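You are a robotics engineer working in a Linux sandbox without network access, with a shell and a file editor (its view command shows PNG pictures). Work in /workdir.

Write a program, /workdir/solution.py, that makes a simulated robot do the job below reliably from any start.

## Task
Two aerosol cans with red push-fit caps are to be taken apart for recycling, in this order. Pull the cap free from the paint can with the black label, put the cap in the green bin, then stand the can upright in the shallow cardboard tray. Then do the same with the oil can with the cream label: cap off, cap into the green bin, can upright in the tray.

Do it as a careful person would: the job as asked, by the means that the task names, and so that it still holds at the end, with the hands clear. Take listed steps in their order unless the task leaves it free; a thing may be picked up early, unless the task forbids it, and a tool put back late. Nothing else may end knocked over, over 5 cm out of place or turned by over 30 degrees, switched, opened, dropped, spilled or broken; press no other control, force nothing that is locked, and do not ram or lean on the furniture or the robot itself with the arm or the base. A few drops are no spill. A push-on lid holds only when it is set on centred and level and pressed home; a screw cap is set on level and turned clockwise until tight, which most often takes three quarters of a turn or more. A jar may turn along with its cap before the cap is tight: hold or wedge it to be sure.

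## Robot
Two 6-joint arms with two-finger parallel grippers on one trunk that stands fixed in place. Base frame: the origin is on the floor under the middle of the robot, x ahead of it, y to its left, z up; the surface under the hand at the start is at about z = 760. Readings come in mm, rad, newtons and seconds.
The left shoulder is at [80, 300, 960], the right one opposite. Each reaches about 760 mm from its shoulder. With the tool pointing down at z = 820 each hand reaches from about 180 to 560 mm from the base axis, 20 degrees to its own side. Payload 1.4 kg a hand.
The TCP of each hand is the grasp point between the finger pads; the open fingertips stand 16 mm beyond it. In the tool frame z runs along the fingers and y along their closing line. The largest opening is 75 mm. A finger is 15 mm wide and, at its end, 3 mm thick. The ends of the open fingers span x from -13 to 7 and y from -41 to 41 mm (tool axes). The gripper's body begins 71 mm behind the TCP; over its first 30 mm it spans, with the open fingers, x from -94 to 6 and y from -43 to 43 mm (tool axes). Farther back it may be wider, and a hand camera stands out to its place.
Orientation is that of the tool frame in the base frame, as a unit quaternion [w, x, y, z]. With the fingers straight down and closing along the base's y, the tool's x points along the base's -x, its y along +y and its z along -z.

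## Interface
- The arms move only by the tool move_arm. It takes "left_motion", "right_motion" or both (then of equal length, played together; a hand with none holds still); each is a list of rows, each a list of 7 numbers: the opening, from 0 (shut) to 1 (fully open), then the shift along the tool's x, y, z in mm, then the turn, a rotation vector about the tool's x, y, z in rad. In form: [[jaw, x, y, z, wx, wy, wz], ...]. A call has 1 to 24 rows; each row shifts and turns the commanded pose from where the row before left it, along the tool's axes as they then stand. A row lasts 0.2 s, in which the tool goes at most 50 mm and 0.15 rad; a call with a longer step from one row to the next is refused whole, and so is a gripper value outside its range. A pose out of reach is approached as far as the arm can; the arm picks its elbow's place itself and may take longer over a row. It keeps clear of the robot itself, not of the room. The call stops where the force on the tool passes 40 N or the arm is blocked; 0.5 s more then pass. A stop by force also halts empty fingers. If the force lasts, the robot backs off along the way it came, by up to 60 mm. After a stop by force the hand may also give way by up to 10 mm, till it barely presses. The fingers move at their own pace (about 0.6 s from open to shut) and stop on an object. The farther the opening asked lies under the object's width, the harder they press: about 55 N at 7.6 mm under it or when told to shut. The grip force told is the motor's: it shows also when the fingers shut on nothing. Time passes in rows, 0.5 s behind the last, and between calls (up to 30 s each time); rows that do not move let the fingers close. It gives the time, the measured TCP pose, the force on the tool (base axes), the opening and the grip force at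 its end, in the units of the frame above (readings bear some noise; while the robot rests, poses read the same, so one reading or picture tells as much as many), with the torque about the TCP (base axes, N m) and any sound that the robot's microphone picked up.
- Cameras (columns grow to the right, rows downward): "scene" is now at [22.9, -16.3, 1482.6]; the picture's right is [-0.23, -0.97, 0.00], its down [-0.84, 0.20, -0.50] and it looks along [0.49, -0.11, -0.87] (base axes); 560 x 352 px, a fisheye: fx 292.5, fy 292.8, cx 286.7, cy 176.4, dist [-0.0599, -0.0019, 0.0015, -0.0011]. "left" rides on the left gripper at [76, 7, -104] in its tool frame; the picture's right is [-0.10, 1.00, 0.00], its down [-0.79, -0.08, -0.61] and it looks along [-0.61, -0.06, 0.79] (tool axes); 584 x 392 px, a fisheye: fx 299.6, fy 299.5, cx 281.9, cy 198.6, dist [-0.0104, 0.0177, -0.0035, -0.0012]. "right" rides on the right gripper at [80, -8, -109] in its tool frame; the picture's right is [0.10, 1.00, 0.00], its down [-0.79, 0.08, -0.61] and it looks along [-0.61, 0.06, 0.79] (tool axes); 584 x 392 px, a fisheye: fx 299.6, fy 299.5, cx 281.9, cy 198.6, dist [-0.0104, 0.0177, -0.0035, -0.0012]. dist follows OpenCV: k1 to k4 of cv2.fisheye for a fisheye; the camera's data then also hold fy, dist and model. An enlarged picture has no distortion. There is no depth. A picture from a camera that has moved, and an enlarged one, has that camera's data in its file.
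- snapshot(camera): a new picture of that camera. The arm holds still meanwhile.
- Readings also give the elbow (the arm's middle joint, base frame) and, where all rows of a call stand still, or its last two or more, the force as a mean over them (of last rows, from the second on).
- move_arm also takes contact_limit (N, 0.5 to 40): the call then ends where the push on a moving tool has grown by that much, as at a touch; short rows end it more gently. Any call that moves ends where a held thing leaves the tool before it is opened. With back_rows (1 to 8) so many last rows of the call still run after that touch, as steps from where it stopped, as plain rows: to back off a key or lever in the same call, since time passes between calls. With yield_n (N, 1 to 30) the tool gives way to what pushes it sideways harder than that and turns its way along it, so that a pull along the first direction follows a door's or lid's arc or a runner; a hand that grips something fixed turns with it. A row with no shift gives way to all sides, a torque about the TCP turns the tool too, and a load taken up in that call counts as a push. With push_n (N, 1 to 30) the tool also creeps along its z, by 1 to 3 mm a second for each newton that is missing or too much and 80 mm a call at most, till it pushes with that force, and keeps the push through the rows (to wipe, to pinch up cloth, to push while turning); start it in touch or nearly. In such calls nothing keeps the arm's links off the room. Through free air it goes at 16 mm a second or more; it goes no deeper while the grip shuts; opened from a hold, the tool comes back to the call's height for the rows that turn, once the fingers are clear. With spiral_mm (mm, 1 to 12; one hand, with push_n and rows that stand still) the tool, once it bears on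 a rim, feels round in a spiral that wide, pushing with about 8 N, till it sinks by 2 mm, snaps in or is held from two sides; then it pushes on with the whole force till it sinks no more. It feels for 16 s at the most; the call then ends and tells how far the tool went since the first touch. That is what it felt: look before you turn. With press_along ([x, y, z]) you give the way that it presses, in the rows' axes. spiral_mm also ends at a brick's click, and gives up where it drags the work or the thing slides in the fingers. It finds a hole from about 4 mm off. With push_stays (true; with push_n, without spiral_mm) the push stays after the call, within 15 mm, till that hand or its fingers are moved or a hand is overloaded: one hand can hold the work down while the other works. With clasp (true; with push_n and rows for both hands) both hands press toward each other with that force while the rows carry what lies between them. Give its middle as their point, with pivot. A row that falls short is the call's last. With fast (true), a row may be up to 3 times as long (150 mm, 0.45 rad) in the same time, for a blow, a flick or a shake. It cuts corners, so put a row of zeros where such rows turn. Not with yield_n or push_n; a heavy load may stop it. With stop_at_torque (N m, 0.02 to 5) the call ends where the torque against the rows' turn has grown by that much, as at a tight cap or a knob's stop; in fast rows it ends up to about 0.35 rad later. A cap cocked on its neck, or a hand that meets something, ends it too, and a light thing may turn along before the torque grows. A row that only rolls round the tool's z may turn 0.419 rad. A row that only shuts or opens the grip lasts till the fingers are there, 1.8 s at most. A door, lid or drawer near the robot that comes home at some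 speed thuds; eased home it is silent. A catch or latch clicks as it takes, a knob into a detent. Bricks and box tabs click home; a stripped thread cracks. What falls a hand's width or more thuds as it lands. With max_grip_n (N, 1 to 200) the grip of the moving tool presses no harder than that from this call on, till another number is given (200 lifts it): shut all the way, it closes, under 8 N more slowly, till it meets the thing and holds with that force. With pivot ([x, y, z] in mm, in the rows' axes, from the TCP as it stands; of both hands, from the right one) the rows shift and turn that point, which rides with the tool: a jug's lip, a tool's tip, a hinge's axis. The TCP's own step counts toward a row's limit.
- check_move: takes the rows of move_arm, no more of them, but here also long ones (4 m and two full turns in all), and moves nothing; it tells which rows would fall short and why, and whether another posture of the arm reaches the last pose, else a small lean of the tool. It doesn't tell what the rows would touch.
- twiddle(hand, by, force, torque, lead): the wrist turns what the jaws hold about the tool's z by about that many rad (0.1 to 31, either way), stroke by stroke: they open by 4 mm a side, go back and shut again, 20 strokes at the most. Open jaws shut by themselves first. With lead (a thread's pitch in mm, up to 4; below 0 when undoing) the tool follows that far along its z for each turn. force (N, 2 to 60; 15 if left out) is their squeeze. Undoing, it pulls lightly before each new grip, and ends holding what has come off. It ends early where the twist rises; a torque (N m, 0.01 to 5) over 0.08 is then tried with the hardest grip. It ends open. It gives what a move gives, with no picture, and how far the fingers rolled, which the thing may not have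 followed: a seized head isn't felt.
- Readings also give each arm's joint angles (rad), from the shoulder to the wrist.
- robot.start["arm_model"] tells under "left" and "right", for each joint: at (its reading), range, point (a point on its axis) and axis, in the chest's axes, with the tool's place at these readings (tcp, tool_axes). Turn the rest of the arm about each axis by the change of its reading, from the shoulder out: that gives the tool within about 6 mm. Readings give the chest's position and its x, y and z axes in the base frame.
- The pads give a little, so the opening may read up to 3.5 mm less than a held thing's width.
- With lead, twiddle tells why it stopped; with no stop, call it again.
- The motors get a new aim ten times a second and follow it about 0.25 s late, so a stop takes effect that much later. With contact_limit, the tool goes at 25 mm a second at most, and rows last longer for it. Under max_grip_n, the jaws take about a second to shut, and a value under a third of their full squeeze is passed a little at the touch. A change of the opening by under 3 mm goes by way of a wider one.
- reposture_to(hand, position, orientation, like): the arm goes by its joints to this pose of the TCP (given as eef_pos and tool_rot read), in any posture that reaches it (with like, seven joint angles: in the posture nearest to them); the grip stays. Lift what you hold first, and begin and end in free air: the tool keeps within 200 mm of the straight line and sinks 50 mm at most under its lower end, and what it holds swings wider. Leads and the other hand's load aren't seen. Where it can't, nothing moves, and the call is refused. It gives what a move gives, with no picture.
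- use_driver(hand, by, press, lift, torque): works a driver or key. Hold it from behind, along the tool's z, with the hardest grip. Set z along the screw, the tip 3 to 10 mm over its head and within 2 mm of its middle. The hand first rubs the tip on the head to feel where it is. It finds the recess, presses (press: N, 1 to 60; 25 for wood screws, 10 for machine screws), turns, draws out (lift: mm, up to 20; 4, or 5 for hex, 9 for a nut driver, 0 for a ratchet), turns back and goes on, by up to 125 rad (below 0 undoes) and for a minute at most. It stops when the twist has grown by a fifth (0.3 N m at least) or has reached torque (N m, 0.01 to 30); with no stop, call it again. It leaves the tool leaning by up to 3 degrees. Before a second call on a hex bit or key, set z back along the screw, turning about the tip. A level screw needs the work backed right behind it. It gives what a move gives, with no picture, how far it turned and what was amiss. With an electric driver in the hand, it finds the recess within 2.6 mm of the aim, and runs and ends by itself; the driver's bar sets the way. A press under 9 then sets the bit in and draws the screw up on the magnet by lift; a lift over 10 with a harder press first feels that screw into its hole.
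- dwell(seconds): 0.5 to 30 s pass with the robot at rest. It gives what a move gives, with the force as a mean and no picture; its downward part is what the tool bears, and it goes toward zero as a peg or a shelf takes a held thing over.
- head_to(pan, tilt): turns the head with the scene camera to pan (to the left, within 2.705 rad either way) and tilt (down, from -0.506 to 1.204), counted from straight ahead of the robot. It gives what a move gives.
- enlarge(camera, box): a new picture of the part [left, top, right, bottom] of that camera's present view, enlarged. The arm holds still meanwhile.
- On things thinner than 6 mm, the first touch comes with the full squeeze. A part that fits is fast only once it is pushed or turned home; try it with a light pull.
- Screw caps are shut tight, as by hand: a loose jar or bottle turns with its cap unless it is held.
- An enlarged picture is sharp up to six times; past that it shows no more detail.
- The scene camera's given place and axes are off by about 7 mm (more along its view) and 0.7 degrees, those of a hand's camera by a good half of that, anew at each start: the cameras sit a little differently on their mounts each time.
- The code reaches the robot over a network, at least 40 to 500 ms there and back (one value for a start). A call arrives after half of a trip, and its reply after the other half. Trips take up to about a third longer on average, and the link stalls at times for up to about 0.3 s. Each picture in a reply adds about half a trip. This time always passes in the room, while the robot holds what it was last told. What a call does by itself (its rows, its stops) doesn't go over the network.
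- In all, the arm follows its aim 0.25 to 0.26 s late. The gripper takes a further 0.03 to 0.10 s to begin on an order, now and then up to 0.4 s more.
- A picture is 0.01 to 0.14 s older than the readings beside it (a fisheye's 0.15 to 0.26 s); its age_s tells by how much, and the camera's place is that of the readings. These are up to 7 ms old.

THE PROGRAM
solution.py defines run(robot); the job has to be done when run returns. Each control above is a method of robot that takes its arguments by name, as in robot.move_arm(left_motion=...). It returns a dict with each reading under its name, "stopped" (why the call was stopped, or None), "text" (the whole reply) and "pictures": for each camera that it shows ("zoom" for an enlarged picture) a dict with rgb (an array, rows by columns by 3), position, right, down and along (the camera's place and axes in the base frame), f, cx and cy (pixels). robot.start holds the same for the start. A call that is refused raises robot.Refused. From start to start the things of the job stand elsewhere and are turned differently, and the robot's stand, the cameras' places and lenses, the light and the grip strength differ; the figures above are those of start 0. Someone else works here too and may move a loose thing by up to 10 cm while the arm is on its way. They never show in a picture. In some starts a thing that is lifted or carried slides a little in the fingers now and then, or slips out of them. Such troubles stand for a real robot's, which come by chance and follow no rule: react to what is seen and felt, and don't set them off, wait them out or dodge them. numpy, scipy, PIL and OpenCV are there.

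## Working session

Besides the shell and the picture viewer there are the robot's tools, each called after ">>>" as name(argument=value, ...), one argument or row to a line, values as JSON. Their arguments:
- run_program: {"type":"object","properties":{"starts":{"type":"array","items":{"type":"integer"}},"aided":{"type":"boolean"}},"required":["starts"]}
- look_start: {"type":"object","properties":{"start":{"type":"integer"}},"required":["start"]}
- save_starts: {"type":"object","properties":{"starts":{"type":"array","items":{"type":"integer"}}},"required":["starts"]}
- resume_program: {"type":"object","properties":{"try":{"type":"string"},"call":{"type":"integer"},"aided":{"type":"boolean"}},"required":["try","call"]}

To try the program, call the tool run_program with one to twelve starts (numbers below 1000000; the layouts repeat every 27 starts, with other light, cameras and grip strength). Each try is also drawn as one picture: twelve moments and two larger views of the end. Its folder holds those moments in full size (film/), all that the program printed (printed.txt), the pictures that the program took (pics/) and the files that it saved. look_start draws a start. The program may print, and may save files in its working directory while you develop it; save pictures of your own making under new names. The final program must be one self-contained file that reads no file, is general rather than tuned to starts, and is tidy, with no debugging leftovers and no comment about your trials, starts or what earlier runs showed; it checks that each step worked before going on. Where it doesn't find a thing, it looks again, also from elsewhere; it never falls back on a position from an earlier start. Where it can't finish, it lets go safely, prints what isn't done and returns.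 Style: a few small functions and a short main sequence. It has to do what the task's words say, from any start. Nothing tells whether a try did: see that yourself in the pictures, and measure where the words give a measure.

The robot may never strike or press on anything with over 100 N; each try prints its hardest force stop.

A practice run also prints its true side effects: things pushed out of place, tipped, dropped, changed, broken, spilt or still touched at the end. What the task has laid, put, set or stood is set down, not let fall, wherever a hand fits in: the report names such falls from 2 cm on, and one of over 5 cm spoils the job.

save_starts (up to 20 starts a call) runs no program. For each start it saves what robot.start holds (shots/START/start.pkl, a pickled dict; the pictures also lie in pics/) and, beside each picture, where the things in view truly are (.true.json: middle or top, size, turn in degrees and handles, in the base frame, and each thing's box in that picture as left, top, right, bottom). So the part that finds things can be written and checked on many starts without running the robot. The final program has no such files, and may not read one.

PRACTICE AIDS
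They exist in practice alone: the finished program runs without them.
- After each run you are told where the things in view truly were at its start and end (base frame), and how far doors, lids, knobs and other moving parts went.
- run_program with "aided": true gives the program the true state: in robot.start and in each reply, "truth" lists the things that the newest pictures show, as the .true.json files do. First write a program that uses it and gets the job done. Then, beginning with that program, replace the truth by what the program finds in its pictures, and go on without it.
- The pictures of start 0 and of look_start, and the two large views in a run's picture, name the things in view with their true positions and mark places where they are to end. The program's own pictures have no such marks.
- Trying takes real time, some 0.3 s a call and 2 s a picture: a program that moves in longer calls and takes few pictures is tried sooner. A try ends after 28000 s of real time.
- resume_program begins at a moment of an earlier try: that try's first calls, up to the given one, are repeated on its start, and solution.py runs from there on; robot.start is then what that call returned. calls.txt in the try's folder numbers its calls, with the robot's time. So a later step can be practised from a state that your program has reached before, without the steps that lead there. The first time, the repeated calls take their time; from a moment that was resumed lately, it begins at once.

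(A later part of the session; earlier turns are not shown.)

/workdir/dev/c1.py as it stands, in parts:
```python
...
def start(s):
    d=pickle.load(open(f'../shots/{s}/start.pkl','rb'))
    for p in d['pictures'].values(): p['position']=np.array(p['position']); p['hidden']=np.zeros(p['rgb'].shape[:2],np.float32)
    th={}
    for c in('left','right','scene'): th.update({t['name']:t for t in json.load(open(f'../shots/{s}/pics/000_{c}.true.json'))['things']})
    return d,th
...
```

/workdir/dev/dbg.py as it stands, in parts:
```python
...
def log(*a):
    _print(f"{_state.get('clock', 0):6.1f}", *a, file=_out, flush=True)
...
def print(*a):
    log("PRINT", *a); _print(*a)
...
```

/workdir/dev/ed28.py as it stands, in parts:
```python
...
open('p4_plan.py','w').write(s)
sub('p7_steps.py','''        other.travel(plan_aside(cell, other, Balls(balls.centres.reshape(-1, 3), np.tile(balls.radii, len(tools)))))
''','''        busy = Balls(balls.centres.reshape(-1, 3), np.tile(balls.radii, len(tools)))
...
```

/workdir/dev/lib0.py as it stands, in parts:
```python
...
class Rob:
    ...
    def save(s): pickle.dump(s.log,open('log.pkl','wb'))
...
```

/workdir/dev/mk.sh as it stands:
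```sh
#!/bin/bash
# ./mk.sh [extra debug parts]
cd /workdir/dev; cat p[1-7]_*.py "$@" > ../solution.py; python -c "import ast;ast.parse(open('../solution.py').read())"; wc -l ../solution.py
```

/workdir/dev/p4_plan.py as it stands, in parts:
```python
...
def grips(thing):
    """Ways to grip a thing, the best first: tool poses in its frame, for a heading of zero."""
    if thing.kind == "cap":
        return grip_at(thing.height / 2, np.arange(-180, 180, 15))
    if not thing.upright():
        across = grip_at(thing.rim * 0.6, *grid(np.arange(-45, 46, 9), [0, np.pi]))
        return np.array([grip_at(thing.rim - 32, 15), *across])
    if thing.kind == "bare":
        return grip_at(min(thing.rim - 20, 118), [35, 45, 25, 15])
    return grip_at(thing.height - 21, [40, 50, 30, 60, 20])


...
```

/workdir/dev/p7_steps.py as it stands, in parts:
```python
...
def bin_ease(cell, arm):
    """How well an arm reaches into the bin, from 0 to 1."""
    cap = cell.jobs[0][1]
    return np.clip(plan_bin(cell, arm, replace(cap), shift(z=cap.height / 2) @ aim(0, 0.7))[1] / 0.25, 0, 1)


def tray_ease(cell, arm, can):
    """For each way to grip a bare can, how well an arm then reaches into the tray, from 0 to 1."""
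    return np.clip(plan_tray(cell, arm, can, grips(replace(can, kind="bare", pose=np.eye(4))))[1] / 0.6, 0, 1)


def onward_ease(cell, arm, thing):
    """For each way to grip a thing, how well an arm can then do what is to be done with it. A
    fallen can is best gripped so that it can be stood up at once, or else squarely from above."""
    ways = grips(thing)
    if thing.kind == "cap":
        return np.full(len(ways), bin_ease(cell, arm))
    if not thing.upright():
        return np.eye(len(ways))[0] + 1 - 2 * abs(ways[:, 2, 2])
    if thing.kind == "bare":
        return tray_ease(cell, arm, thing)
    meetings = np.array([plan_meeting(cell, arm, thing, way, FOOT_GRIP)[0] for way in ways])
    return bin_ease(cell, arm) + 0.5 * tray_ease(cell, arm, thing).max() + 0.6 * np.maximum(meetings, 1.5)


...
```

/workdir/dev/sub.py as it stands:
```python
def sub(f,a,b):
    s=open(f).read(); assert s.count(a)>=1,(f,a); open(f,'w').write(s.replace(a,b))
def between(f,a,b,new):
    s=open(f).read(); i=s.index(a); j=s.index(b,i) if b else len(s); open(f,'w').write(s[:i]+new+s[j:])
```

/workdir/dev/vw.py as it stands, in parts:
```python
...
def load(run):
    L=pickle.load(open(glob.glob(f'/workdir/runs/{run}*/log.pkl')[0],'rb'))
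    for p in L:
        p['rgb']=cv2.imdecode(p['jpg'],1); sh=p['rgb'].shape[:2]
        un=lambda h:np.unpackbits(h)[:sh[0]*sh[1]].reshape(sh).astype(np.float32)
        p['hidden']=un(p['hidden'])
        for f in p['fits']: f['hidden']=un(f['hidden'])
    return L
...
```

```bash
cd /workdir/runs/032_start2176; grep -n "grasp left oil" out.txt | head; n=$(grep -n "grasp left oil" out.txt | head -1 | cut -d: -f1); sed -n "$((n-14)),$((n+32))p" out.txt | cut -c1-170; echo; sed -n 85,118p ../031_start2176/calls.txt | tr '\n' ';'
```

```text
150: 261.8 grasp left oil can [772. 340. 914.]p20 [  4.   0. 154.]p20
213: 393.9 grasp left oil can [ 394.  -86. 1033.]p13 [  4.   0. 109.]p15
 251.1    mv r 6 [ 534.7 -223.   978.5] off [-2.6  0.2  3.1] [ 0.   0.1 -0.1] F [5. 0. 1.] op 75.1
 251.1 survey
 255.7    mv r 14 [ 332.8 -473.  1017. ] off [-1.4  1.7 -0.6] [ 0.2  0.1 -0.1] F [ 3. -1.  1.] op 75.1
 259.2    mv r 14 [  67.1 -593.2 1082.2] off [-1.  -1.7  4. ] [-0.4  0.3  0. ] F [ 0.  2. -3.] op 75.1
 261.8   fit 12 scene green bin/ 0.76 [527.9  46.6  36.4  -1.3]
 261.8   fit 12 scene green bin/ 0.75 [527.5  46.6  36.4  -0.8]
 261.8   fit 12 scene tray/ 0.59 [ 761.  -200.8   42.     3.6]
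 261.8   fit 12 scene tray/ 0.59 [ 760.7 -200.9   41.9    3.8]
 261.8   fit 12 scene paint can/bare 0.40 [ 634.6 -206.3]
 261.8   fit 13 zoom paint can/bare 0.61 [ 0.7 -2.9 -2.8 -0.3  0.5]
 261.8   fit 13 zoom paint can/bare 0.60 [ 0.5 -2.8 -2.7 -0.4  0.6]
 261.8   fit 13 scene oil can/capped 0.64 [768.5 339.8]
 261.8   fit 14 zoom oil can/capped 0.76 [ 5.   1.6 -7.  -0.9  1.1]
 261.8   fit 14 zoom oil can/capped 0.77 [ 5.5  1.8 -7.3 -0.9  0.7]
 261.8 grasp left oil can [772. 340. 914.]p20 [  4.   0. 154.]p20
 274.7    mv l 15 [ 383.3  525.  1021.3] off [3.2 0.9 0.1] [-0.  -0.3 -0.2] F [-0.  0. -1.] op 75.1
 278.5    mv l 15 [670.4 342.1 949.4] off [ 3.2 -2.3  0.1] [ 0.  -0.3 -0.3] F [-5. -1. -0.] op 75.1
 278.5   fit 15 left oil can/capped 0.76 [ 23.5  -6.5 -13.9   2.4   1.9]
 278.5   fit 15 left oil can/capped 0.76 [ 24.6  -6.6 -14.    2.2   1.8]
 283.1    mv l 13 [757.7 332.9 922.2] off [ 0.6 -2.6 -5.9] [ 0.3  0.7 -0. ] F [-9.  1. -1.] op 75.1
 284.7    mv l 4 [756.9 333.2 920.3] off [ -1.2  -3.3 -10. ] [ 0.2  1.1 -0. ] F [-2. -0.  1.] op 75.1
 284.7   fit 16 left oil can/capped 0.59 [-4.6  4.   5.3  0.2  0.9]
 284.7   fit 16 left oil can/capped 0.59 [-4.4  4.   5.4  0.   0.8]
 287.6    mv l 5 [770.6 334.7 909.6] off [ 0.4 -1.4 -6.2] [0.2 0.6 0. ] F [-7.  0.  0.] op 75.1
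 289.2    mv l 4 [772.9 335.5 912.2] off [-0.3 -0.3 -4.9] [0.1 0.2 0.1] F [-6.  0.  2.] op 75.1
 291.2    mv l 6 [791.6 337.2 903. ] off [ 0.6 -0.6 -2.9] [-0.1  0.  -0.1] F [6. 1. 1.] op 75.1
 292.8    mv l 1 [790.8 337.9 896.9] off [ 1.4 -1.3  3.2] [-0.2 -0.4 -0.2] F [ 3.  1. -0.] op 64.1
 294.8    mv l 11 [788.  338.2 940.8] off [13.3  0.3 60.1] [ 0.3 -7.1 -0. ] F [-8. -1. -2.] op 64.1
 294.8    TEXT ['left hand out of reach, approached as far as the arm can: row 6 (row 6: the arm is stretched; short by 9.0 mm and 0.017 rad)']
 294.8   WEIGH [4.  8.1]
 301.5    mv l 18 [ 665.9  110.4 1089.7] off [-3.1 -5.2 46.7] [-1.  -6.4 -1. ] F [ 5. -0. -3.] op 64.1
 305.9    mv l 18 [ 414.2 -106.3 1073.1] off [-3.  -4.  36.9] [-3.8 -4.4 -1.3] F [ 5. -2. -2.] op 64.1
 305.9 grasp right oil can [ 418. -110.  948.]p4 [ 4.  0. 29.]p-0
 311.2    mv r 18 [ 290.3 -429.  1028. ] off [ 1.6  1.5 -0.5] [-0.2 -0.1  0.5] F [-1. -2.  2.] op 75.1
 315.6    mv r 18 [ 365.3 -202.5  952.7] off [1.9 1.2 2.7] [-0.5 -0.6  0.4] F [-3.  0.  0.] op 75.1
 315.6   fit 17 right fingers 0.75 [3.7 1.7 4.4]
 315.6   fit 17 right oil can/capped 0.53 [-11.4   6.2  18.   -2.3   0.9]
 315.6   fit 17 right oil can/capped 0.53 [-10.8   6.2  18.4  -2.4   0.8]
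 319.6    mv r 9 [ 384.1 -154.3  970.1] off [2.7 1.2 3. ] [-0.4 -0.6  0.2] F [-1. -1. -2.] op 75.1
 319.6   fit 18 right oil can/capped 0.55 [ 1.1 -0.9  1.1  0.   0.2]
 319.6   fit 18 right oil can/capped 0.55 [ 1.2 -0.9  1.3  0.1 -0. ]
 322.7    mv r 6 [ 395.3 -134.1  970.1] off [4.5 1.8 2.6] [-0.1 -0.2 -0.1] F [-2. -2.  1.] op 75.1
 324.3    mv r 4 [ 398.6 -133.4  970.7] off [3.1 1.6 1.5] [-0.2 -0.3 -0.1] F [-3. -1. -1.] op 75.1
 325.8    mv r 4 [ 398.8 -133.4  971.2] off [ 1.4  1.5 -0. ] [-0.2 -0.3 -0. ] F [-3.  0.  0.] op 75.1
 327.4    mv r 4 [ 399.3 -133.5  972.4] off [-0.7  1.4 -2.8] [-0.2  0.3  0.1] F [-1. -1.  2.] op 75.1
 329.4    mv r 6 [ 403.9 -114.9  965.4] off [ 3.1  1.9 -0.4] [-0.  -0.1 -0. ] F [-3. -2.  1.] op 75.1
 331.0    mv r 4 [ 409.2 -114.3  966.9] off [1.7 1.9 0.4] [-0.1 -0.1 -0.1] F [-2. -1.  0.] op 75.1

85 231.6 s move_arm;86 234.2 s move_arm;87 235.9 s dwell;88 237.5 s move_arm;89 239.1 s move_arm;90 243.8 s move_arm;91 247.5 s move_arm;92 248.8 s head_to;93 250.1 s dwell;94 250.4 s snapshot;95 252.6 s enlarge;96 254.0 s enlarge;97 262.8 s move_arm;98 266.5 s move_arm;99 266.8 s snapshot;100 270.9 s move_arm;101 272.4 s move_arm;102 272.7 s snapshot;103 275.4 s move_arm;104 277.0 s move_arm;105 279.0 s move_arm;106 280.8 s move_arm;107 283.0 s move_arm;108 284.3 s move_arm;109 286.1 s dwell;110 289.2 s move_arm;111 290.8 s move_arm;112 295.4 s move_arm;113 299.2 s move_arm;114 300.5 s head_to;115 301.7 s dwell;116 302.0 s snapshot;117 304.1 s enlarge;118 305.6 s enlarge;
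```

```bash
cd /workdir/runs/031_start2176/pics; ls | grep left | tr '\n' ' '; for f in 099_left.json 102_left.json; do cat $f | tr -d ' \n' | cut -c1-500; echo; done; python -c "
from PIL import Image
a=[Image.open(f) for f in ['099_left.png','102_left.png']]
m=Image.new('RGB',(a[0].width*2,a[0].height)); [m.paste(x,(i*a[0].width,0)) for i,x in enumerate(a)]; m.save('/workdir/pics/a.png')"; ls ../film
```

```text
000_left.json 000_left.png 035_left.json 035_left.png 038_left.json 038_left.png 127_left.json 127_left.png 130_left.json 130_left.png 

00_0s.png
01_23s.png
02_56s.png
03_80s.png
04_112s.png
05_148s.png
06_186s.png
07_234s.png
08_281s.png
09_327s.png
10_378s.png
11_420s.pngcat: 099_left.json: No such file or directory
cat: 102_left.json: No such file or directory
Traceback (most recent call last):
  File "<string>", line 3, in <module>
    a=[Image.open(f) for f in ['099_left.png','102_left.png']]
       ~~~~~~~~~~^^^
FileNotFoundError: [Errno 2] No such file or directory: '099_left.png'
```

View /workdir/pics/a.png

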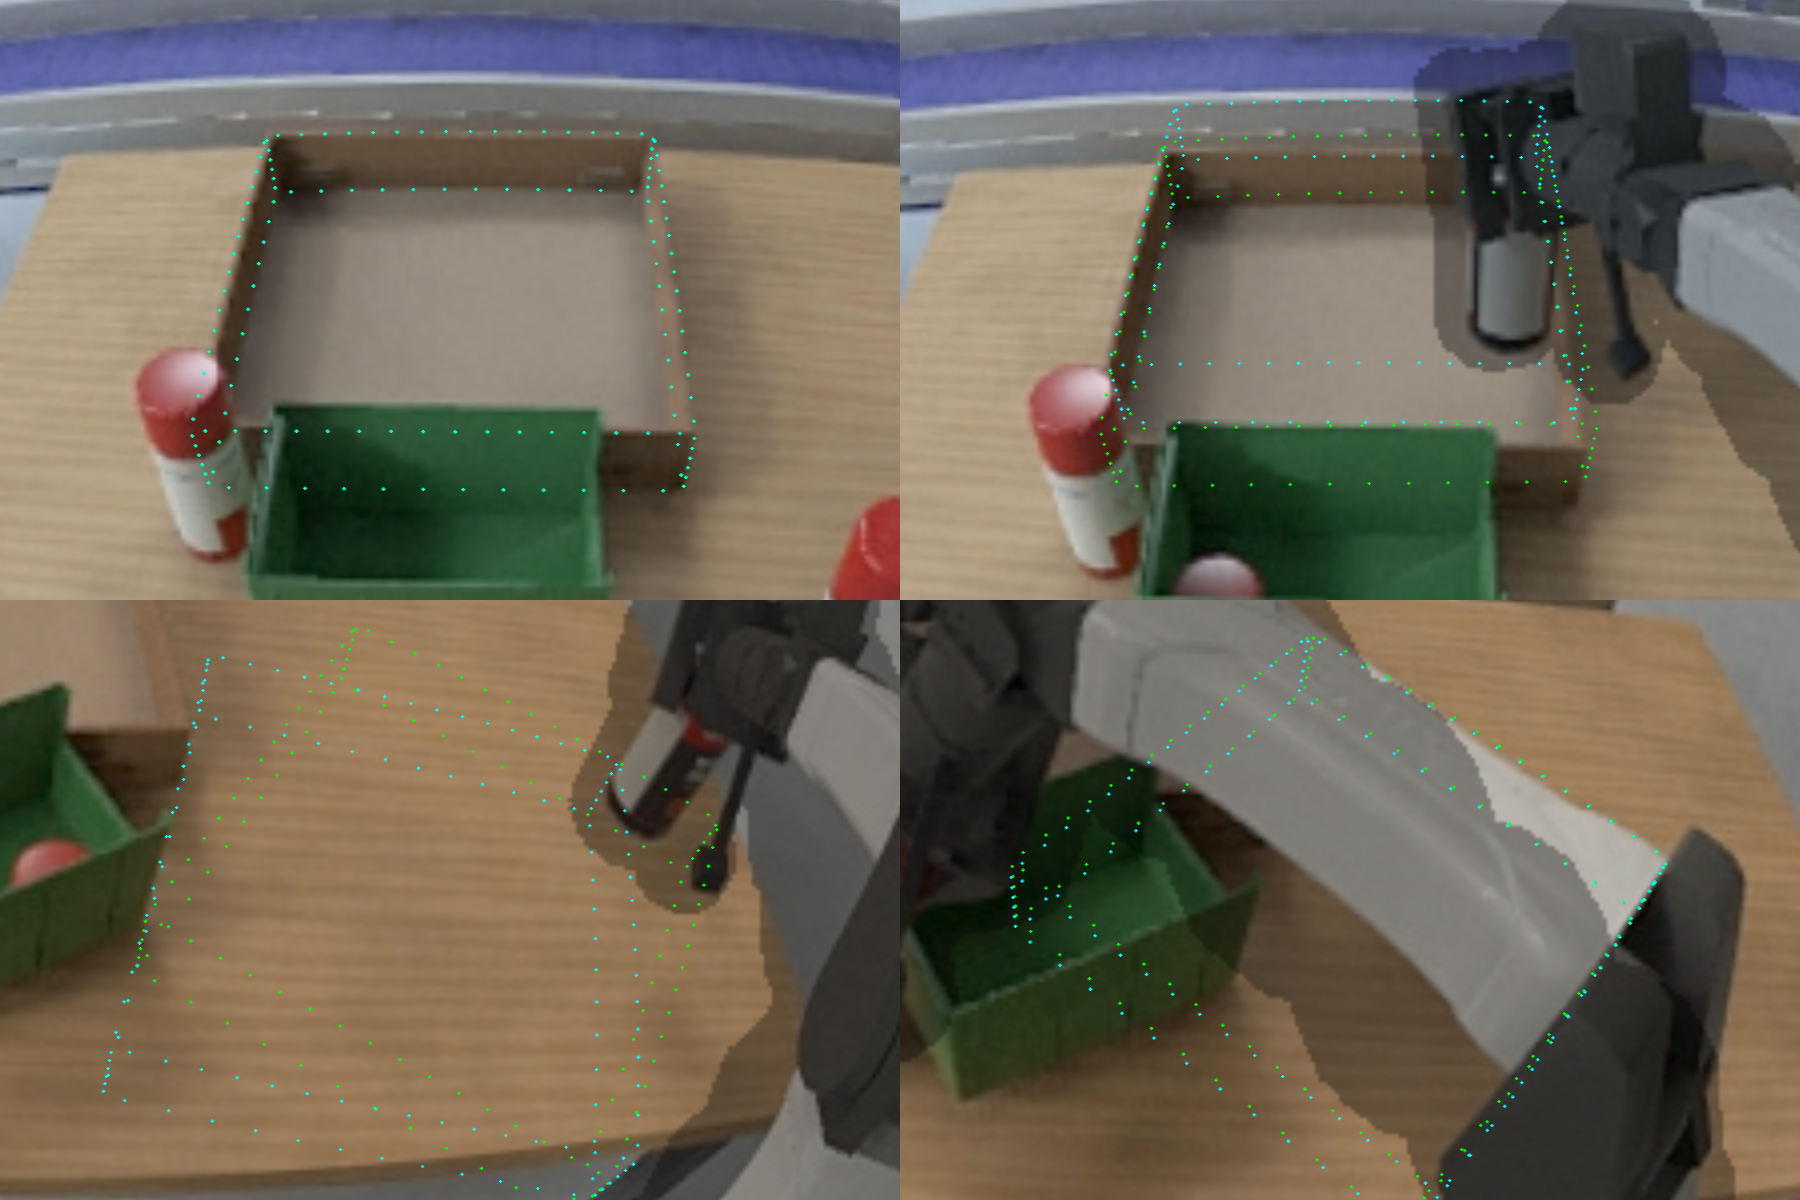

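```bash
cd /workdir/runs/031_start2176/pics; for f in 127_left.json 130_left.json; do cat $f | tr -d ' \n' | cut -c1-400; echo; done; python -c "
from PIL import Image
a=[Image.open(f) for f in ['127_left.png','130_left.png','../film/08_281s.png']]
m=Image.new('RGB',(a[0].width*3,a[0].height)); [m.paste(x,(i*a[0].width,0)) for i,x in enumerate(a)]; m.save('/workdir/pics/a.png')"; cd /workdir/dev; python - <<'E'
import pickle,numpy as np
L=pickle.load(open('../runs/032_start2176/log.pkl','rb'))
for i in (15,16): print(L[i]['position'],L[i]['along'],L[i]['tools']['left'][:3,3])
E
```

```text
{"position":[540.2,347.2,914.4],"right":[0.0245,0.9956,0.0905],"down":[-0.3003,-0.079,0.9505],"along":[0.9536,-0.0504,0.2971],"f":299.6,"cx":281.9,"cy":198.6,"fy":299.5,"dist":[-0.0104,0.0177,-0.0035,-0.0012],"model":"fisheye","age_s":0.224}

{"position":[623.9,340.6,889.4],"right":[0.0368,0.99,0.1361],"down":[-0.2623,-0.1218,0.9572],"along":[0.9643,-0.0709,0.2552],"f":299.6,"cx":281.9,"cy":198.6,"fy":299.5,"dist":[-0.0104,0.0177,-0.0035,-0.0012],"model":"fisheye","age_s":0.235}

[540.48348589 351.02001419 908.25271906] [ 0.9538 -0.0529  0.2958] [670.4 342.1 949.4]
[626.01668674 344.47828107 881.83911447] [ 0.9589 -0.0717  0.2745] [756.9 333.2 920.3]
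```

View /workdir/pics/a.png

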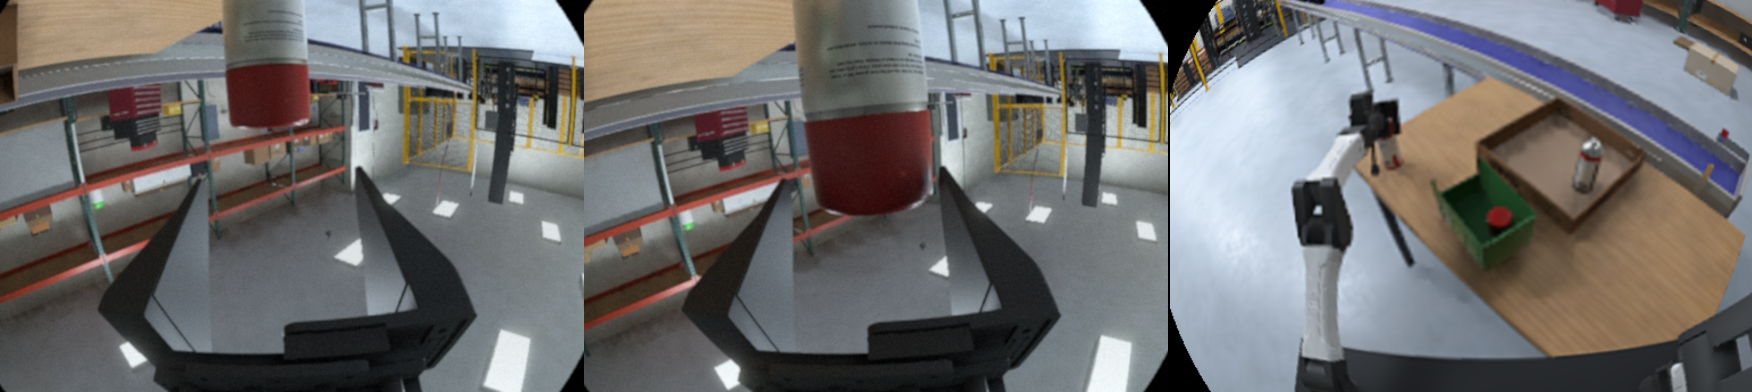

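```bash
cd /workdir; cat > solution.py <<'E'
def run(robot):
    t = robot.start["text"]
    print([l for l in t.split("\n") if l.strip() and not l.startswith(("right", "chest", "head", "picture", "left_elbow", "left_grip", "left_wrist"))])
E
```

```text
(no output)
```

>>> resume_program(
  try="031_start2176",
  call=105,
)

```text
start 2176: the program ran to its end; ended at 279 s after 0 calls; force stops 0; side effects: none; picture: runs/033_start2176/film.png
truly, at the start (base frame, mm): spray can middle [337.0, -168.0, 849.0], turned 146.0 degrees; lid middle [337.0, -168.0, 933.0], turned 146.0 degrees; bin green top [533.0, 41.0, 764.0], turned 125.0 degrees; small cardboard tray middle [771.0, -204.0, 796.0], turned -139.0 degrees; penetrating oil can middle [779.0, 334.0, 841.0], turned 131.0 degrees; lid middle [779.0, 334.0, 913.0], turned 131.0 degrees; parts bin middle [533.0, 41.0, 822.0], turned 125.0 degrees
truly, at the end (base frame, mm): spray can middle [672.0, -252.0, 853.0], turned 122.0 degrees; lid middle [527.0, -4.0, 790.0], turned -118.0 degrees; bin green top [532.0, 40.0, 764.0], turned 125.0 degrees; small cardboard tray middle [771.0, -204.0, 796.0], turned -139.0 degrees; penetrating oil can middle [781.0, 336.0, 841.0], turned 127.0 degrees; lid middle [781.0, 336.0, 913.0], turned 127.0 degrees; parts bin middle [532.0, 40.0, 822.0], turned 125.0 degrees
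['clock: 279.0', 'left_eef_pos: [789.0, 336.4, 884.8]', 'left_tool_rot: [0.535, 0.01, 0.844, 0.015]', 'left_force: [7.9, 0.5, -1.6]', 'left_mean force: [0.03, 0.14, -0.47]', 'left_opening: 75.1', 'left_joint angles: [-0.056, 1.388, 0.0, 0.349, 0.274, 1.534, -0.056]', "left joints allow a turn about the tool's z of: [1.92, -2.094]"]
```

>>> resume_program(
  try="031_start2176",
  call=106,
)

```text
start 2176: the program ran to its end; ended at 281 s after 0 calls; force stops 0; side effects: none; picture: runs/034_start2176/film.png
truly, at the start (base frame, mm): spray can middle [337.0, -168.0, 849.0], turned 146.0 degrees; lid middle [337.0, -168.0, 933.0], turned 146.0 degrees; bin green top [533.0, 41.0, 764.0], turned 125.0 degrees; small cardboard tray middle [771.0, -204.0, 796.0], turned -139.0 degrees; penetrating oil can middle [779.0, 334.0, 841.0], turned 131.0 degrees; lid middle [779.0, 334.0, 913.0], turned 131.0 degrees; parts bin middle [533.0, 41.0, 822.0], turned 125.0 degrees
truly, at the end (base frame, mm): spray can middle [672.0, -252.0, 853.0], turned 122.0 degrees; lid middle [527.0, -4.0, 790.0], turned -118.0 degrees; bin green top [532.0, 40.0, 764.0], turned 125.0 degrees; small cardboard tray middle [771.0, -204.0, 796.0], turned -139.0 degrees; penetrating oil can middle [781.0, 336.0, 841.0], turned 127.0 degrees; lid middle [781.0, 336.0, 913.0], turned 127.0 degrees; parts bin middle [532.0, 40.0, 822.0], turned 125.0 degrees
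['clock: 280.8', 'left_eef_pos: [796.3, 337.8, 935.5]', 'left_tool_rot: [0.573, 0.009, 0.819, 0.017]', 'left_force: [-4.1, -0.3, 2.1]', 'left_mean force: [-4.03, -0.36, 1.55]', 'left_opening: 75.1', 'left_joint angles: [-0.056, 1.353, 0.0, 0.29, 0.278, 1.534, -0.054]', "left joints allow a turn about the tool's z of: [0.524, -0.873]"]
```

>>> resume_program(
  try="031_start2176",
  call=107,
)

```text
start 2176: the program ran to its end; ended at 283 s after 0 calls; force stops 0; side effects: none; picture: runs/035_start2176/film.png
truly, at the start (base frame, mm): spray can middle [337.0, -168.0, 849.0], turned 146.0 degrees; lid middle [337.0, -168.0, 933.0], turned 146.0 degrees; bin green top [533.0, 41.0, 764.0], turned 125.0 degrees; small cardboard tray middle [771.0, -204.0, 796.0], turned -139.0 degrees; penetrating oil can middle [779.0, 334.0, 841.0], turned 131.0 degrees; lid middle [779.0, 334.0, 913.0], turned 131.0 degrees; parts bin middle [533.0, 41.0, 822.0], turned 125.0 degrees
truly, at the end (base frame, mm): spray can middle [672.0, -252.0, 853.0], turned 122.0 degrees; lid middle [527.0, -4.0, 790.0], turned -118.0 degrees; bin green top [532.0, 40.0, 764.0], turned 125.0 degrees; small cardboard tray middle [771.0, -204.0, 796.0], turned -139.0 degrees; penetrating oil can middle [780.0, 336.0, 841.0], turned 128.0 degrees; lid middle [780.0, 336.0, 913.0], turned 128.0 degrees; parts bin middle [532.0, 40.0, 822.0], turned 125.0 degrees
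['clock: 283.0', 'left_eef_pos: [786.6, 336.7, 877.2]', 'left_tool_rot: [0.526, 0.011, 0.85, 0.013]', 'left_force: [7.2, 0.8, -1.8]', 'left_mean force: [4.8, 0.41, -3.03]', 'left_opening: 75.1', 'left_joint angles: [-0.056, 1.401, 0.0, 0.332, 0.297, 1.531, -0.058]', "left joints allow a turn about the tool's z of: [0.524, 0.0]"]
```

>>> resume_program(
  try="031_start2176",
  call=108,
)

```text
start 2176: the program ran to its end; ended at 284 s after 0 calls; force stops 0; side effects: none; picture: runs/036_start2176/film.png
truly, at the start (base frame, mm): spray can middle [337.0, -168.0, 849.0], turned 146.0 degrees; lid middle [337.0, -168.0, 933.0], turned 146.0 degrees; bin green top [533.0, 41.0, 764.0], turned 125.0 degrees; small cardboard tray middle [771.0, -204.0, 796.0], turned -139.0 degrees; penetrating oil can middle [779.0, 334.0, 841.0], turned 131.0 degrees; lid middle [779.0, 334.0, 913.0], turned 131.0 degrees; parts bin middle [533.0, 41.0, 822.0], turned 125.0 degrees
truly, at the end (base frame, mm): spray can middle [672.0, -252.0, 853.0], turned 122.0 degrees; lid middle [527.0, -4.0, 790.0], turned -118.0 degrees; bin green top [532.0, 40.0, 764.0], turned 125.0 degrees; small cardboard tray middle [771.0, -204.0, 796.0], turned -139.0 degrees; penetrating oil can middle [780.0, 336.0, 841.0], turned 128.0 degrees; lid middle [780.0, 336.0, 913.0], turned 128.0 degrees; parts bin middle [532.0, 40.0, 822.0], turned 125.0 degrees
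['clock: 284.3', 'left_eef_pos: [794.2, 337.0, 920.6]', 'left_tool_rot: [0.561, 0.012, 0.828, 0.017]', 'left_force: [-4.4, -0.1, 2.4]', 'left_opening: 75.1', 'left_joint angles: [-0.054, 1.368, 0.0, 0.295, 0.288, 1.536, -0.058]', 'left hand out of reach, approached as far as the arm can: row 3 (row 3: the arm is stretched; short by 10.0 mm and 0.017 rad)', "left joints allow a turn about the tool's z of: [1.92, -2.094]"]
```

```bash
cd /workdir/dev; ./mk.sh; python - <<'E'
import json,numpy as np
for s in range(27):
    th={}
    for c in('scene','left','right'): th.update({t['name']:t for t in json.load(open(f'../shots/{s}/pics/000_{c}.true.json'))['things']})
    o=[]
    for n in('spray can','penetrating oil can'):
        p=np.array(th[n]['centre'][:2]); o.append(f"{p.astype(int)} {min(np.hypot(*(p-[60,300])),np.hypot(*(p-[60,-300]))):.0f}")
    print(s,*o,sep='\t')
E
sed -i 's/\[40, 50, 30, 60, 20\])/[40, 50, 30, 60, 20, 10, 0])/' p4_plan.py; grep -n "40, 50, 30" p4_plan.py; nproc
export OMP_NUM_THREADS=1 OPENBLAS_NUM_THREADS=1
(timeout 560 python t_fake.py 16 1 7 0 2 3 4 5 6 8 > /tmp/f1.txt 2>&1 & timeout 560 python t_fake.py 9 10 11 12 13 14 15 17 18 19 > /tmp/f2.txt 2>&1; wait); cat /tmp/f1.txt /tmp/f2.txt | cut -c1-330
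```

```text
1485 ../solution.py
0	[ 431 -304] 371	[443 337] 385
1	[ 233 -194] 203	[663 193] 612
2	[ 477 -221] 424	[581 230] 526
3	[ 490 -426] 448	[461 182] 418
4	[ 374 -166] 341	[502 309] 442
5	[ 491 -541] 494	[541 153] 503
6	[ 481 -251] 424	[589 256] 531
7	[680 139] 641	[206 566] 303
8	[ 308 -563] 361	[458  12] 491
9	[ 487 -458] 455	[387 106] 380
10	[ 395 -459] 371	[425  55] 440
11	[ 364 -223] 314	[501 397] 452
12	[ 536 -138] 503	[459 427] 419
13	[ 414 -401] 368	[498 199] 449
14	[ 344 -201] 301	[612 214] 559
15	[ 411 -249] 355	[428 333] 369
16	[ 337 -168] 307	[779 334] 720
17	[ 570 -270] 511	[356 144] 335
18	[ 437 -199] 390	[435 201] 388
19	[ 413 -241] 358	[550 218] 497
20	[359 -81] 371	[466 378] 413
21	[515 -90] 501	[318 476] 312
22	[ 464 -359] 408	[506 281] 446
23	[ 495 -218] 443	[470 238] 415
24	[ 399 -431] 363	[550 201] 500
25	[ 480 -367] 425	[556 281] 496
26	[ 445 -393] 396	[367 209] 320
25:    return grip_at(thing.height - 21, [40, 50, 30, 60, 20, 10, 0])
2
16 55s rows 1259 worst 0.41 yaw 270  |pick l30 mr-0/z906/t7/td145 bin l61 x57 sl1.5 ml15/z928/t4/td145 stand l15 sl2.5 in-203  |pick r45 RELAY stand r45 sl1.7 in86  |pick l0 mr-0/z920/t4/td162 bin l68 x-36 sl1.7 ml15/z928/t3/td162 stand l15 sl2.3 in-203  |pick r25 RELAY stand r25 sl1.1 in66 !ok
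1 54s rows 1166 worst 0.32 yaw 270  |pick r50 ml-0/z926/t5/td45 bin r65 x56 sl1.3 mr15/z955/t6/td104 stand r15 sl1.6 in86  |pick l10 mr-0/z1034/t9/td107 bin l68 x-37 sl1.8 ml15/z1026/t6/td93 stand l15 sl2.5 in-172  |pick r45 RELAY stand r45 sl2.2 in86 !ok
7 50s rows 987 worst 0.53 yaw 270  |pick l20 mr-0/z910/t4/td140 bin l64 x-51 sl3.6 ml35/z906/t3/td137 stand l35 sl1.9 in86  |pick l40 mr-0/z910/t4/td96 bin l69 x41 sl4.7 ml25/z915/t0/td91 stand l25 sl1.4 in86 !ok
0 49s rows 1056 worst 0.32 yaw 270  |pick r20 ml-0/z914/t7/td81 bin r64 x55 sl1.9 mr25/z1035/t3/td139 stand r25 sl1.4 in87  |pick l20 mr-0/z949/t3/td78 bin l67 x-35 sl1.7 ml15/z951/t5/td89 stand l15 sl0.9 in66 !ok
2 64s rows 1032 worst 0.36 yaw 270  |pick r20 ml-0/z924/t6/td88 bin r64 x-48 sl2.8 mr25/z915/t4/td104 stand r25 sl1.6 in87  |pick r0 ml-0/z912/t3/td191 bin r71 x39 sl3.2 mr15/z936/t4/td105 stand r15 sl0.9 in67 !ok
3 66s rows 1019 worst 0.08  |pick r40 ml-0/z912/t9/td97 bin r64 x56 sl4.2 mr35/z924/t6/td93 stand r35 sl1.6 in87  |pick l40 mr-0/z913/t0/td94 bin l65 x-39 sl1.5 ml15/z905/t5/td276 stand l15 sl1.4 in66 !ok
4 67s rows 1023 worst 0.38 yaw 271  |pick r40 ml-0/z916/t1/td94 bin r60 x59 sl1.4 mr15/z975/t5/td365 stand r15 sl1.3 in66  |pick l20 mr-0/z908/t4/td225 bin l68 x-33 sl4.1 ml35/z908/t3/td229 stand l35 sl2.2 in66 !ok
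5 65s rows 993 worst 0.02  |pick r40 ml-0/z911/t6/td96 bin r64 x-56 sl4.5 mr35/z905/t4/td115 stand r35 sl1.8 in86  |pick r20 ml-0/z913/t1/td211 bin r68 x36 sl4.3 mr15/z909/t2/td183 stand r15 sl0.9 in67 !ok
6 66s rows 1192 worst 0.30 yaw 271  |pick r20 ml-0/z911/t7/td116 bin r64 x52 sl2.5 mr25/z938/t5/td90 stand r25 sl1.7 in86  |pick l40 mr-0/z922/t0/td60 bin l64 x-50 sl1.4 ml15/z961/t0/td94 stand l15 sl1.9 in-257  |pick r35 RELAY stand r35 sl1.3 in86 !ok
9 50s rows 1055 worst 0.33 yaw 268  |pick r20 ml-0/z941/t8/td232 bin r65 x52 sl4.3 mr25/z908/t5/td225 stand r25 sl2.8 in67  |pick l30 mr-0/z919/t3/td93 bin l62 x-50 sl1.4 ml25/z905/t5/td105 stand l25 sl1.5 in67 !ok
10 51s rows 956 worst 0.21 yaw 270  |pick r40 ml-0/z946/t5/td91 bin r64 x-55 sl3.0 mr45/z949/t1/td90 stand r45 sl1.8 in87  |pick r40 ml-0/z904/t5/td151 bin r69 x26 sl3.3 mr35/z904/t4/td156 stand r35 sl1.4 in87 !ok
11 48s rows 1020 worst 0.35 yaw 270  |pick r50 ml-0/z910/t5/td81 bin r62 x-54 sl1.5 mr35/z913/t1/td98 stand r35 sl1.6 in86  |pick l30 mr-0/z909/t4/td160 bin l68 x36 sl4.2 ml25/z909/t2/td168 stand l25 sl1.8 in66 !ok
12 46s rows 1024 worst 0.41 yaw 270  |pick r30 ml-0/z929/t0/td98 bin r59 x-55 sl1.4 mr15/z984/t5/td275 stand r15 sl1.0 in66  |pick l30 mr-0/z923/t6/td123 bin l68 x30 sl3.9 ml35/z902/t4/td134 stand l35 sl2.7 in66 !ok
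13 52s rows 1046 worst 0.03 yaw 271  |pick r30 ml-0/z953/t1/td90 bin r63 x57 sl3.9 mr35/z908/t3/td157 stand r35 sl1.6 in66  |pick l40 mr-0/z912/t1/td181 bin l60 x-37 sl1.2 ml15/z927/t2/td92 stand l15 sl1.0 in66 !ok
14 73s rows 1193 worst 0.27 yaw 271  |pick r50 ml-0/z911/t3/td113 bin r56 x54 sl1.2 mr45/z903/t5/td100 stand r45 sl1.7 in86  |pick l40 mr-0/z916/t8/td101 bin l69 x-33 sl3.0 ml25/z909/t4/td195 stand l25 sl3.3 in-283  |pick r35 RELAY stand r35 sl1.4 in86 !ok
15 68s rows 1006 worst 0.26 yaw 271  |pick r30 ml-0/z991/t6/td91 bin r64 x-54 sl2.2 mr35/z979/t5/td225 stand r35 sl1.9 in86  |pick l30 mr-0/z920/t7/td91 bin l68 x29 sl3.4 ml35/z901/t6/td108 stand l35 sl1.7 in86 !ok
17 66s rows 986 worst 0.44 yaw 270  |pick r10 ml-0/z965/t8/td253 bin r65 x51 sl3.4 mr15/z975/t1/td257 stand r15 sl1.3 in66  |pick l40 mr-0/z941/t2/td79 bin l67 x-51 sl1.6 ml15/z922/t3/td268 stand l15 sl1.3 in66 !ok
18 75s rows 1036 worst 0.44 yaw 270  |pick r20 ml-0/z937/t5/td83 bin r64 x-48 sl1.9 mr35/z1034/t2/td146 stand r35 sl1.8 in86  |pick l40 mr-0/z993/t5/td78 bin l69 x40 sl1.6 ml15/z951/t6/td99 stand l15 sl1.4 in66 !ok
```

```bash
cd /workdir/dev; python - <<'E'
from sub import *
sub('p7_steps.py','''    fallen can is best gripped so that it can be stood up at once, or else squarely from above."""''',
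'''    fallen can is best gripped so that it can be stood up at once, or else squarely from above.
    The flattest grips on a cap are for a can that stands too far out for the others."""''')
sub('p7_steps.py','''    return bin_ease(cell, arm) + 0.5 * tray_ease(cell, arm, thing).max() + 0.6 * np.maximum(meetings, 1.5)''',
'''    flatness = np.maximum(ways[:, 2, 2] + 0.34, 0)
    return bin_ease(cell, arm) + 0.5 * tray_ease(cell, arm, thing).max() + 0.6 * np.maximum(meetings, 1.5) - flatness''')
E
./mk.sh; export OMP_NUM_THREADS=1 OPENBLAS_NUM_THREADS=1
(timeout 560 python t_fake.py 16 1 7 16 > /tmp/f1.txt 2>&1 & timeout 560 python t_fake.py 2 17 14 20 > /tmp/f2.txt 2>&1; wait); cat /tmp/f1.txt /tmp/f2.txt | cut -c1-330
```

```text
1487 ../solution.py
16 72s rows 1254 worst 0.41 yaw 270  |pick l30 mr-0/z906/t7/td145 bin l61 x57 sl1.5 ml15/z928/t4/td145 stand l15 sl2.5 in-203  |pick r45 RELAY stand r45 sl1.7 in86  |pick l10 mr-0/z911/t5/td171 bin l67 x-33 sl1.7 ml15/z924/t3/td153 stand l15 sl2.3 in-203  |pick r25 RELAY stand r25 sl1.1 in67 !ok
1 71s rows 1173 worst 0.32 yaw 270  |pick r50 ml-0/z926/t5/td45 bin r65 x56 sl1.3 mr15/z955/t6/td104 stand r15 sl1.6 in86  |pick l20 mr-0/z1022/t10/td85 bin l68 x-33 sl1.8 ml15/z1029/t5/td94 stand l15 sl2.5 in-172  |pick r45 RELAY stand r45 sl2.2 in86 !ok
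7 64s rows 987 worst 0.53 yaw 270  |pick l20 mr-0/z910/t4/td140 bin l64 x-51 sl3.6 ml35/z906/t3/td137 stand l35 sl1.9 in86  |pick l40 mr-0/z910/t4/td96 bin l69 x41 sl4.7 ml25/z915/t0/td91 stand l25 sl1.4 in86 !ok
16 71s rows 1185 worst 0.23 yaw 270  |pick r50 ml-0/z909/t3/td144 bin r60 x-25 sl1.3 mr35/z908/t3/td158 stand r35 sl1.6 in86  |pick l10 mr-0/z907/t4/td209 bin l63 x40 sl1.4 ml15/z904/t5/td120 stand l15 sl2.3 in-203  |pick r45 RELAY stand r45 sl1.6 in66 !ok
2 75s rows 1178 worst 0.37 yaw 270  |pick r20 ml-0/z918/t5/td94 bin r65 x-48 sl2.8 mr25/z936/t1/td97 stand r25 sl1.6 in86  |pick l20 mr-0/z913/t4/td93 bin l65 x48 sl1.5 ml15/z969/t5/td257 stand l15 sl2.1 in-280  |pick r15 RELAY stand r15 sl0.9 in67 !ok
17 65s rows 975 worst 0.29 yaw 270  |pick r20 ml-0/z968/t7/td242 bin r64 x-50 sl3.8 mr15/z951/t3/td229 stand r15 sl1.3 in67  |pick l50 mr-0/z907/t9/td34 bin l71 x41 sl2.1 ml35/z934/t0/td245 stand l35 sl1.3 in67 !ok
14 67s rows 1199 worst 0.24 yaw 271  |pick r50 ml-0/z912/t4/td129 bin r56 x55 sl1.2 mr35/z910/t2/td113 stand r35 sl1.8 in86  |pick l20 mr-0/z910/t6/td222 bin l68 x-36 sl3.1 ml25/z909/t3/td210 stand l25 sl3.3 in-283  |pick r35 RELAY stand r35 sl1.6 in86 !ok
20 68s rows 1056 worst 0.25 yaw 269  |pick r40 ml-0/z910/t5/td90 bin r57 x-54 sl1.2 mr25/z908/t2/td89 stand r25 sl1.6 in67  |pick l20 mr-0/z908/t4/td107 bin l68 x40 sl2.8 ml15/z929/t2/td131 stand l15 sl1.2 in67 !ok
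```

```bash
cd /workdir/dev; ./mk.sh dbg.py
```

```text
1576 ../solution.py
```

>>> run_program(
  starts=[2176,43,70,97],
  aided=true,
)

```text
start 2176: the program ran to its end; ended at 581 s after 224 calls; force stops 0; side effects: none; picture: runs/037_start2176/film.png
truly, at the start (base frame, mm): spray can middle [337.0, -168.0, 849.0], turned 146.0 degrees; lid middle [337.0, -168.0, 933.0], turned 146.0 degrees; bin green top [533.0, 41.0, 764.0], turned 125.0 degrees; small cardboard tray middle [771.0, -204.0, 796.0], turned -139.0 degrees; penetrating oil can middle [779.0, 334.0, 841.0], turned 131.0 degrees; lid middle [779.0, 334.0, 913.0], turned 131.0 degrees; parts bin middle [533.0, 41.0, 822.0], turned 125.0 degrees
truly, at the end (base frame, mm): spray can middle [683.0, -248.0, 853.0], turned 90.0 degrees; lid middle [503.0, 59.0, 790.0], turned -62.0 degrees; small cardboard tray middle [772.0, -204.0, 796.0], turned -139.0 degrees; penetrating oil can middle [745.0, -352.0, 845.0], turned 29.0 degrees; lid middle [583.0, 45.0, 787.0], turned 173.0 degrees
the paint can's cap does not show in the bin
Both caps are in the bin and both cans stand in the tray.

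start 43: the program ran to its end; ended at 536 s after 207 calls; force stops 0; side effects: none; picture: runs/037_start43/film.png
truly, at the start (base frame, mm): spray can middle [337.0, -168.0, 849.0], turned 146.0 degrees; lid middle [337.0, -168.0, 933.0], turned 146.0 degrees; bin green top [533.0, 41.0, 764.0], turned 125.0 degrees; small cardboard tray middle [771.0, -204.0, 796.0], turned -139.0 degrees; penetrating oil can middle [779.0, 334.0, 841.0], turned 131.0 degrees; lid middle [779.0, 334.0, 913.0], turned 131.0 degrees; parts bin middle [533.0, 41.0, 822.0], turned 125.0 degrees
truly, at the end (base frame, mm): spray can middle [626.0, -189.0, 853.0], turned 108.0 degrees; lid middle [576.0, 114.0, 790.0], turned 75.0 degrees; small cardboard tray middle [772.0, -204.0, 796.0], turned -139.0 degrees; penetrating oil can middle [697.0, -291.0, 845.0], turned -4.0 degrees; lid middle [497.0, 22.0, 797.0], turned 32.0 degrees
Both caps are in the bin and both cans stand in the tray.

start 70: the program ran to its end; ended at 637 s after 237 calls; force stops 0; side effects: none; picture: runs/037_start70/film.png
truly, at the start (base frame, mm): spray can middle [337.0, -168.0, 849.0], turned 146.0 degrees; lid middle [337.0, -168.0, 933.0], turned 146.0 degrees; bin green top [533.0, 41.0, 764.0], turned 125.0 degrees; small cardboard tray middle [771.0, -204.0, 796.0], turned -139.0 degrees; penetrating oil can middle [779.0, 334.0, 841.0], turned 131.0 degrees; lid middle [779.0, 334.0, 913.0], turned 131.0 degrees; parts bin middle [533.0, 41.0, 822.0], turned 125.0 degrees
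truly, at the end (base frame, mm): spray can middle [684.0, -262.0, 853.0], turned 92.0 degrees; lid middle [567.0, 102.0, 790.0], turned 119.0 degrees; small cardboard tray middle [772.0, -204.0, 796.0], turned -139.0 degrees; penetrating oil can middle [669.0, -123.0, 845.0], turned 9.0 degrees; lid middle [503.0, 24.0, 797.0], turned 35.0 degrees
Both caps are in the bin and both cans stand in the tray.

start 97: the program ran to its end; ended at 413 s after 185 calls; force stops 0; side effects: lubricant can is still touched; lubricant can/cap is still touched; picture: runs/037_start97/film.png
truly, at the start (base frame, mm): spray can middle [337.0, -168.0, 849.0], turned 146.0 degrees; lid middle [337.0, -168.0, 933.0], turned 146.0 degrees; bin green top [533.0, 41.0, 764.0], turned 125.0 degrees; small cardboard tray middle [771.0, -204.0, 796.0], turned -139.0 degrees; penetrating oil can middle [779.0, 334.0, 841.0], turned 131.0 degrees; lid middle [779.0, 334.0, 913.0], turned 131.0 degrees; parts bin middle [533.0, 41.0, 822.0], turned 125.0 degrees
truly, at the end (base frame, mm): spray can middle [628.0, -204.0, 853.0], turned 126.0 degrees; lid middle [499.0, 59.0, 790.0], turned 62.0 degrees; small cardboard tray middle [772.0, -204.0, 796.0], turned -139.0 degrees; penetrating oil can middle [459.0, -161.0, 1013.0], turned 47.0 degrees; lid middle [456.0, -158.0, 1203.0], turned 47.0 degrees; parts bin middle [535.0, 42.0, 822.0], turned 125.0 degrees
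no free place on the table for the oil can's cap
no free place on the table for the oil can's cap
no free place on the table for the oil can's cap
no free place on the table for the oil can's cap
no free place on the table for the oil can's cap
no free place on the table for the oil can's cap
no free place on the table for the oil can's cap
no free place on the table for the oil can's cap
no free place on the table for the oil can's cap
no free place on the table for the oil can's cap
no free place on the table for the oil can's cap
no free place on the table for the oil can's cap
no free place on the table for the oil can's cap
no free place on the table for the oil can's cap
Not done: the oil can is not in the tray, the oil can's cap is not in the green bin
```

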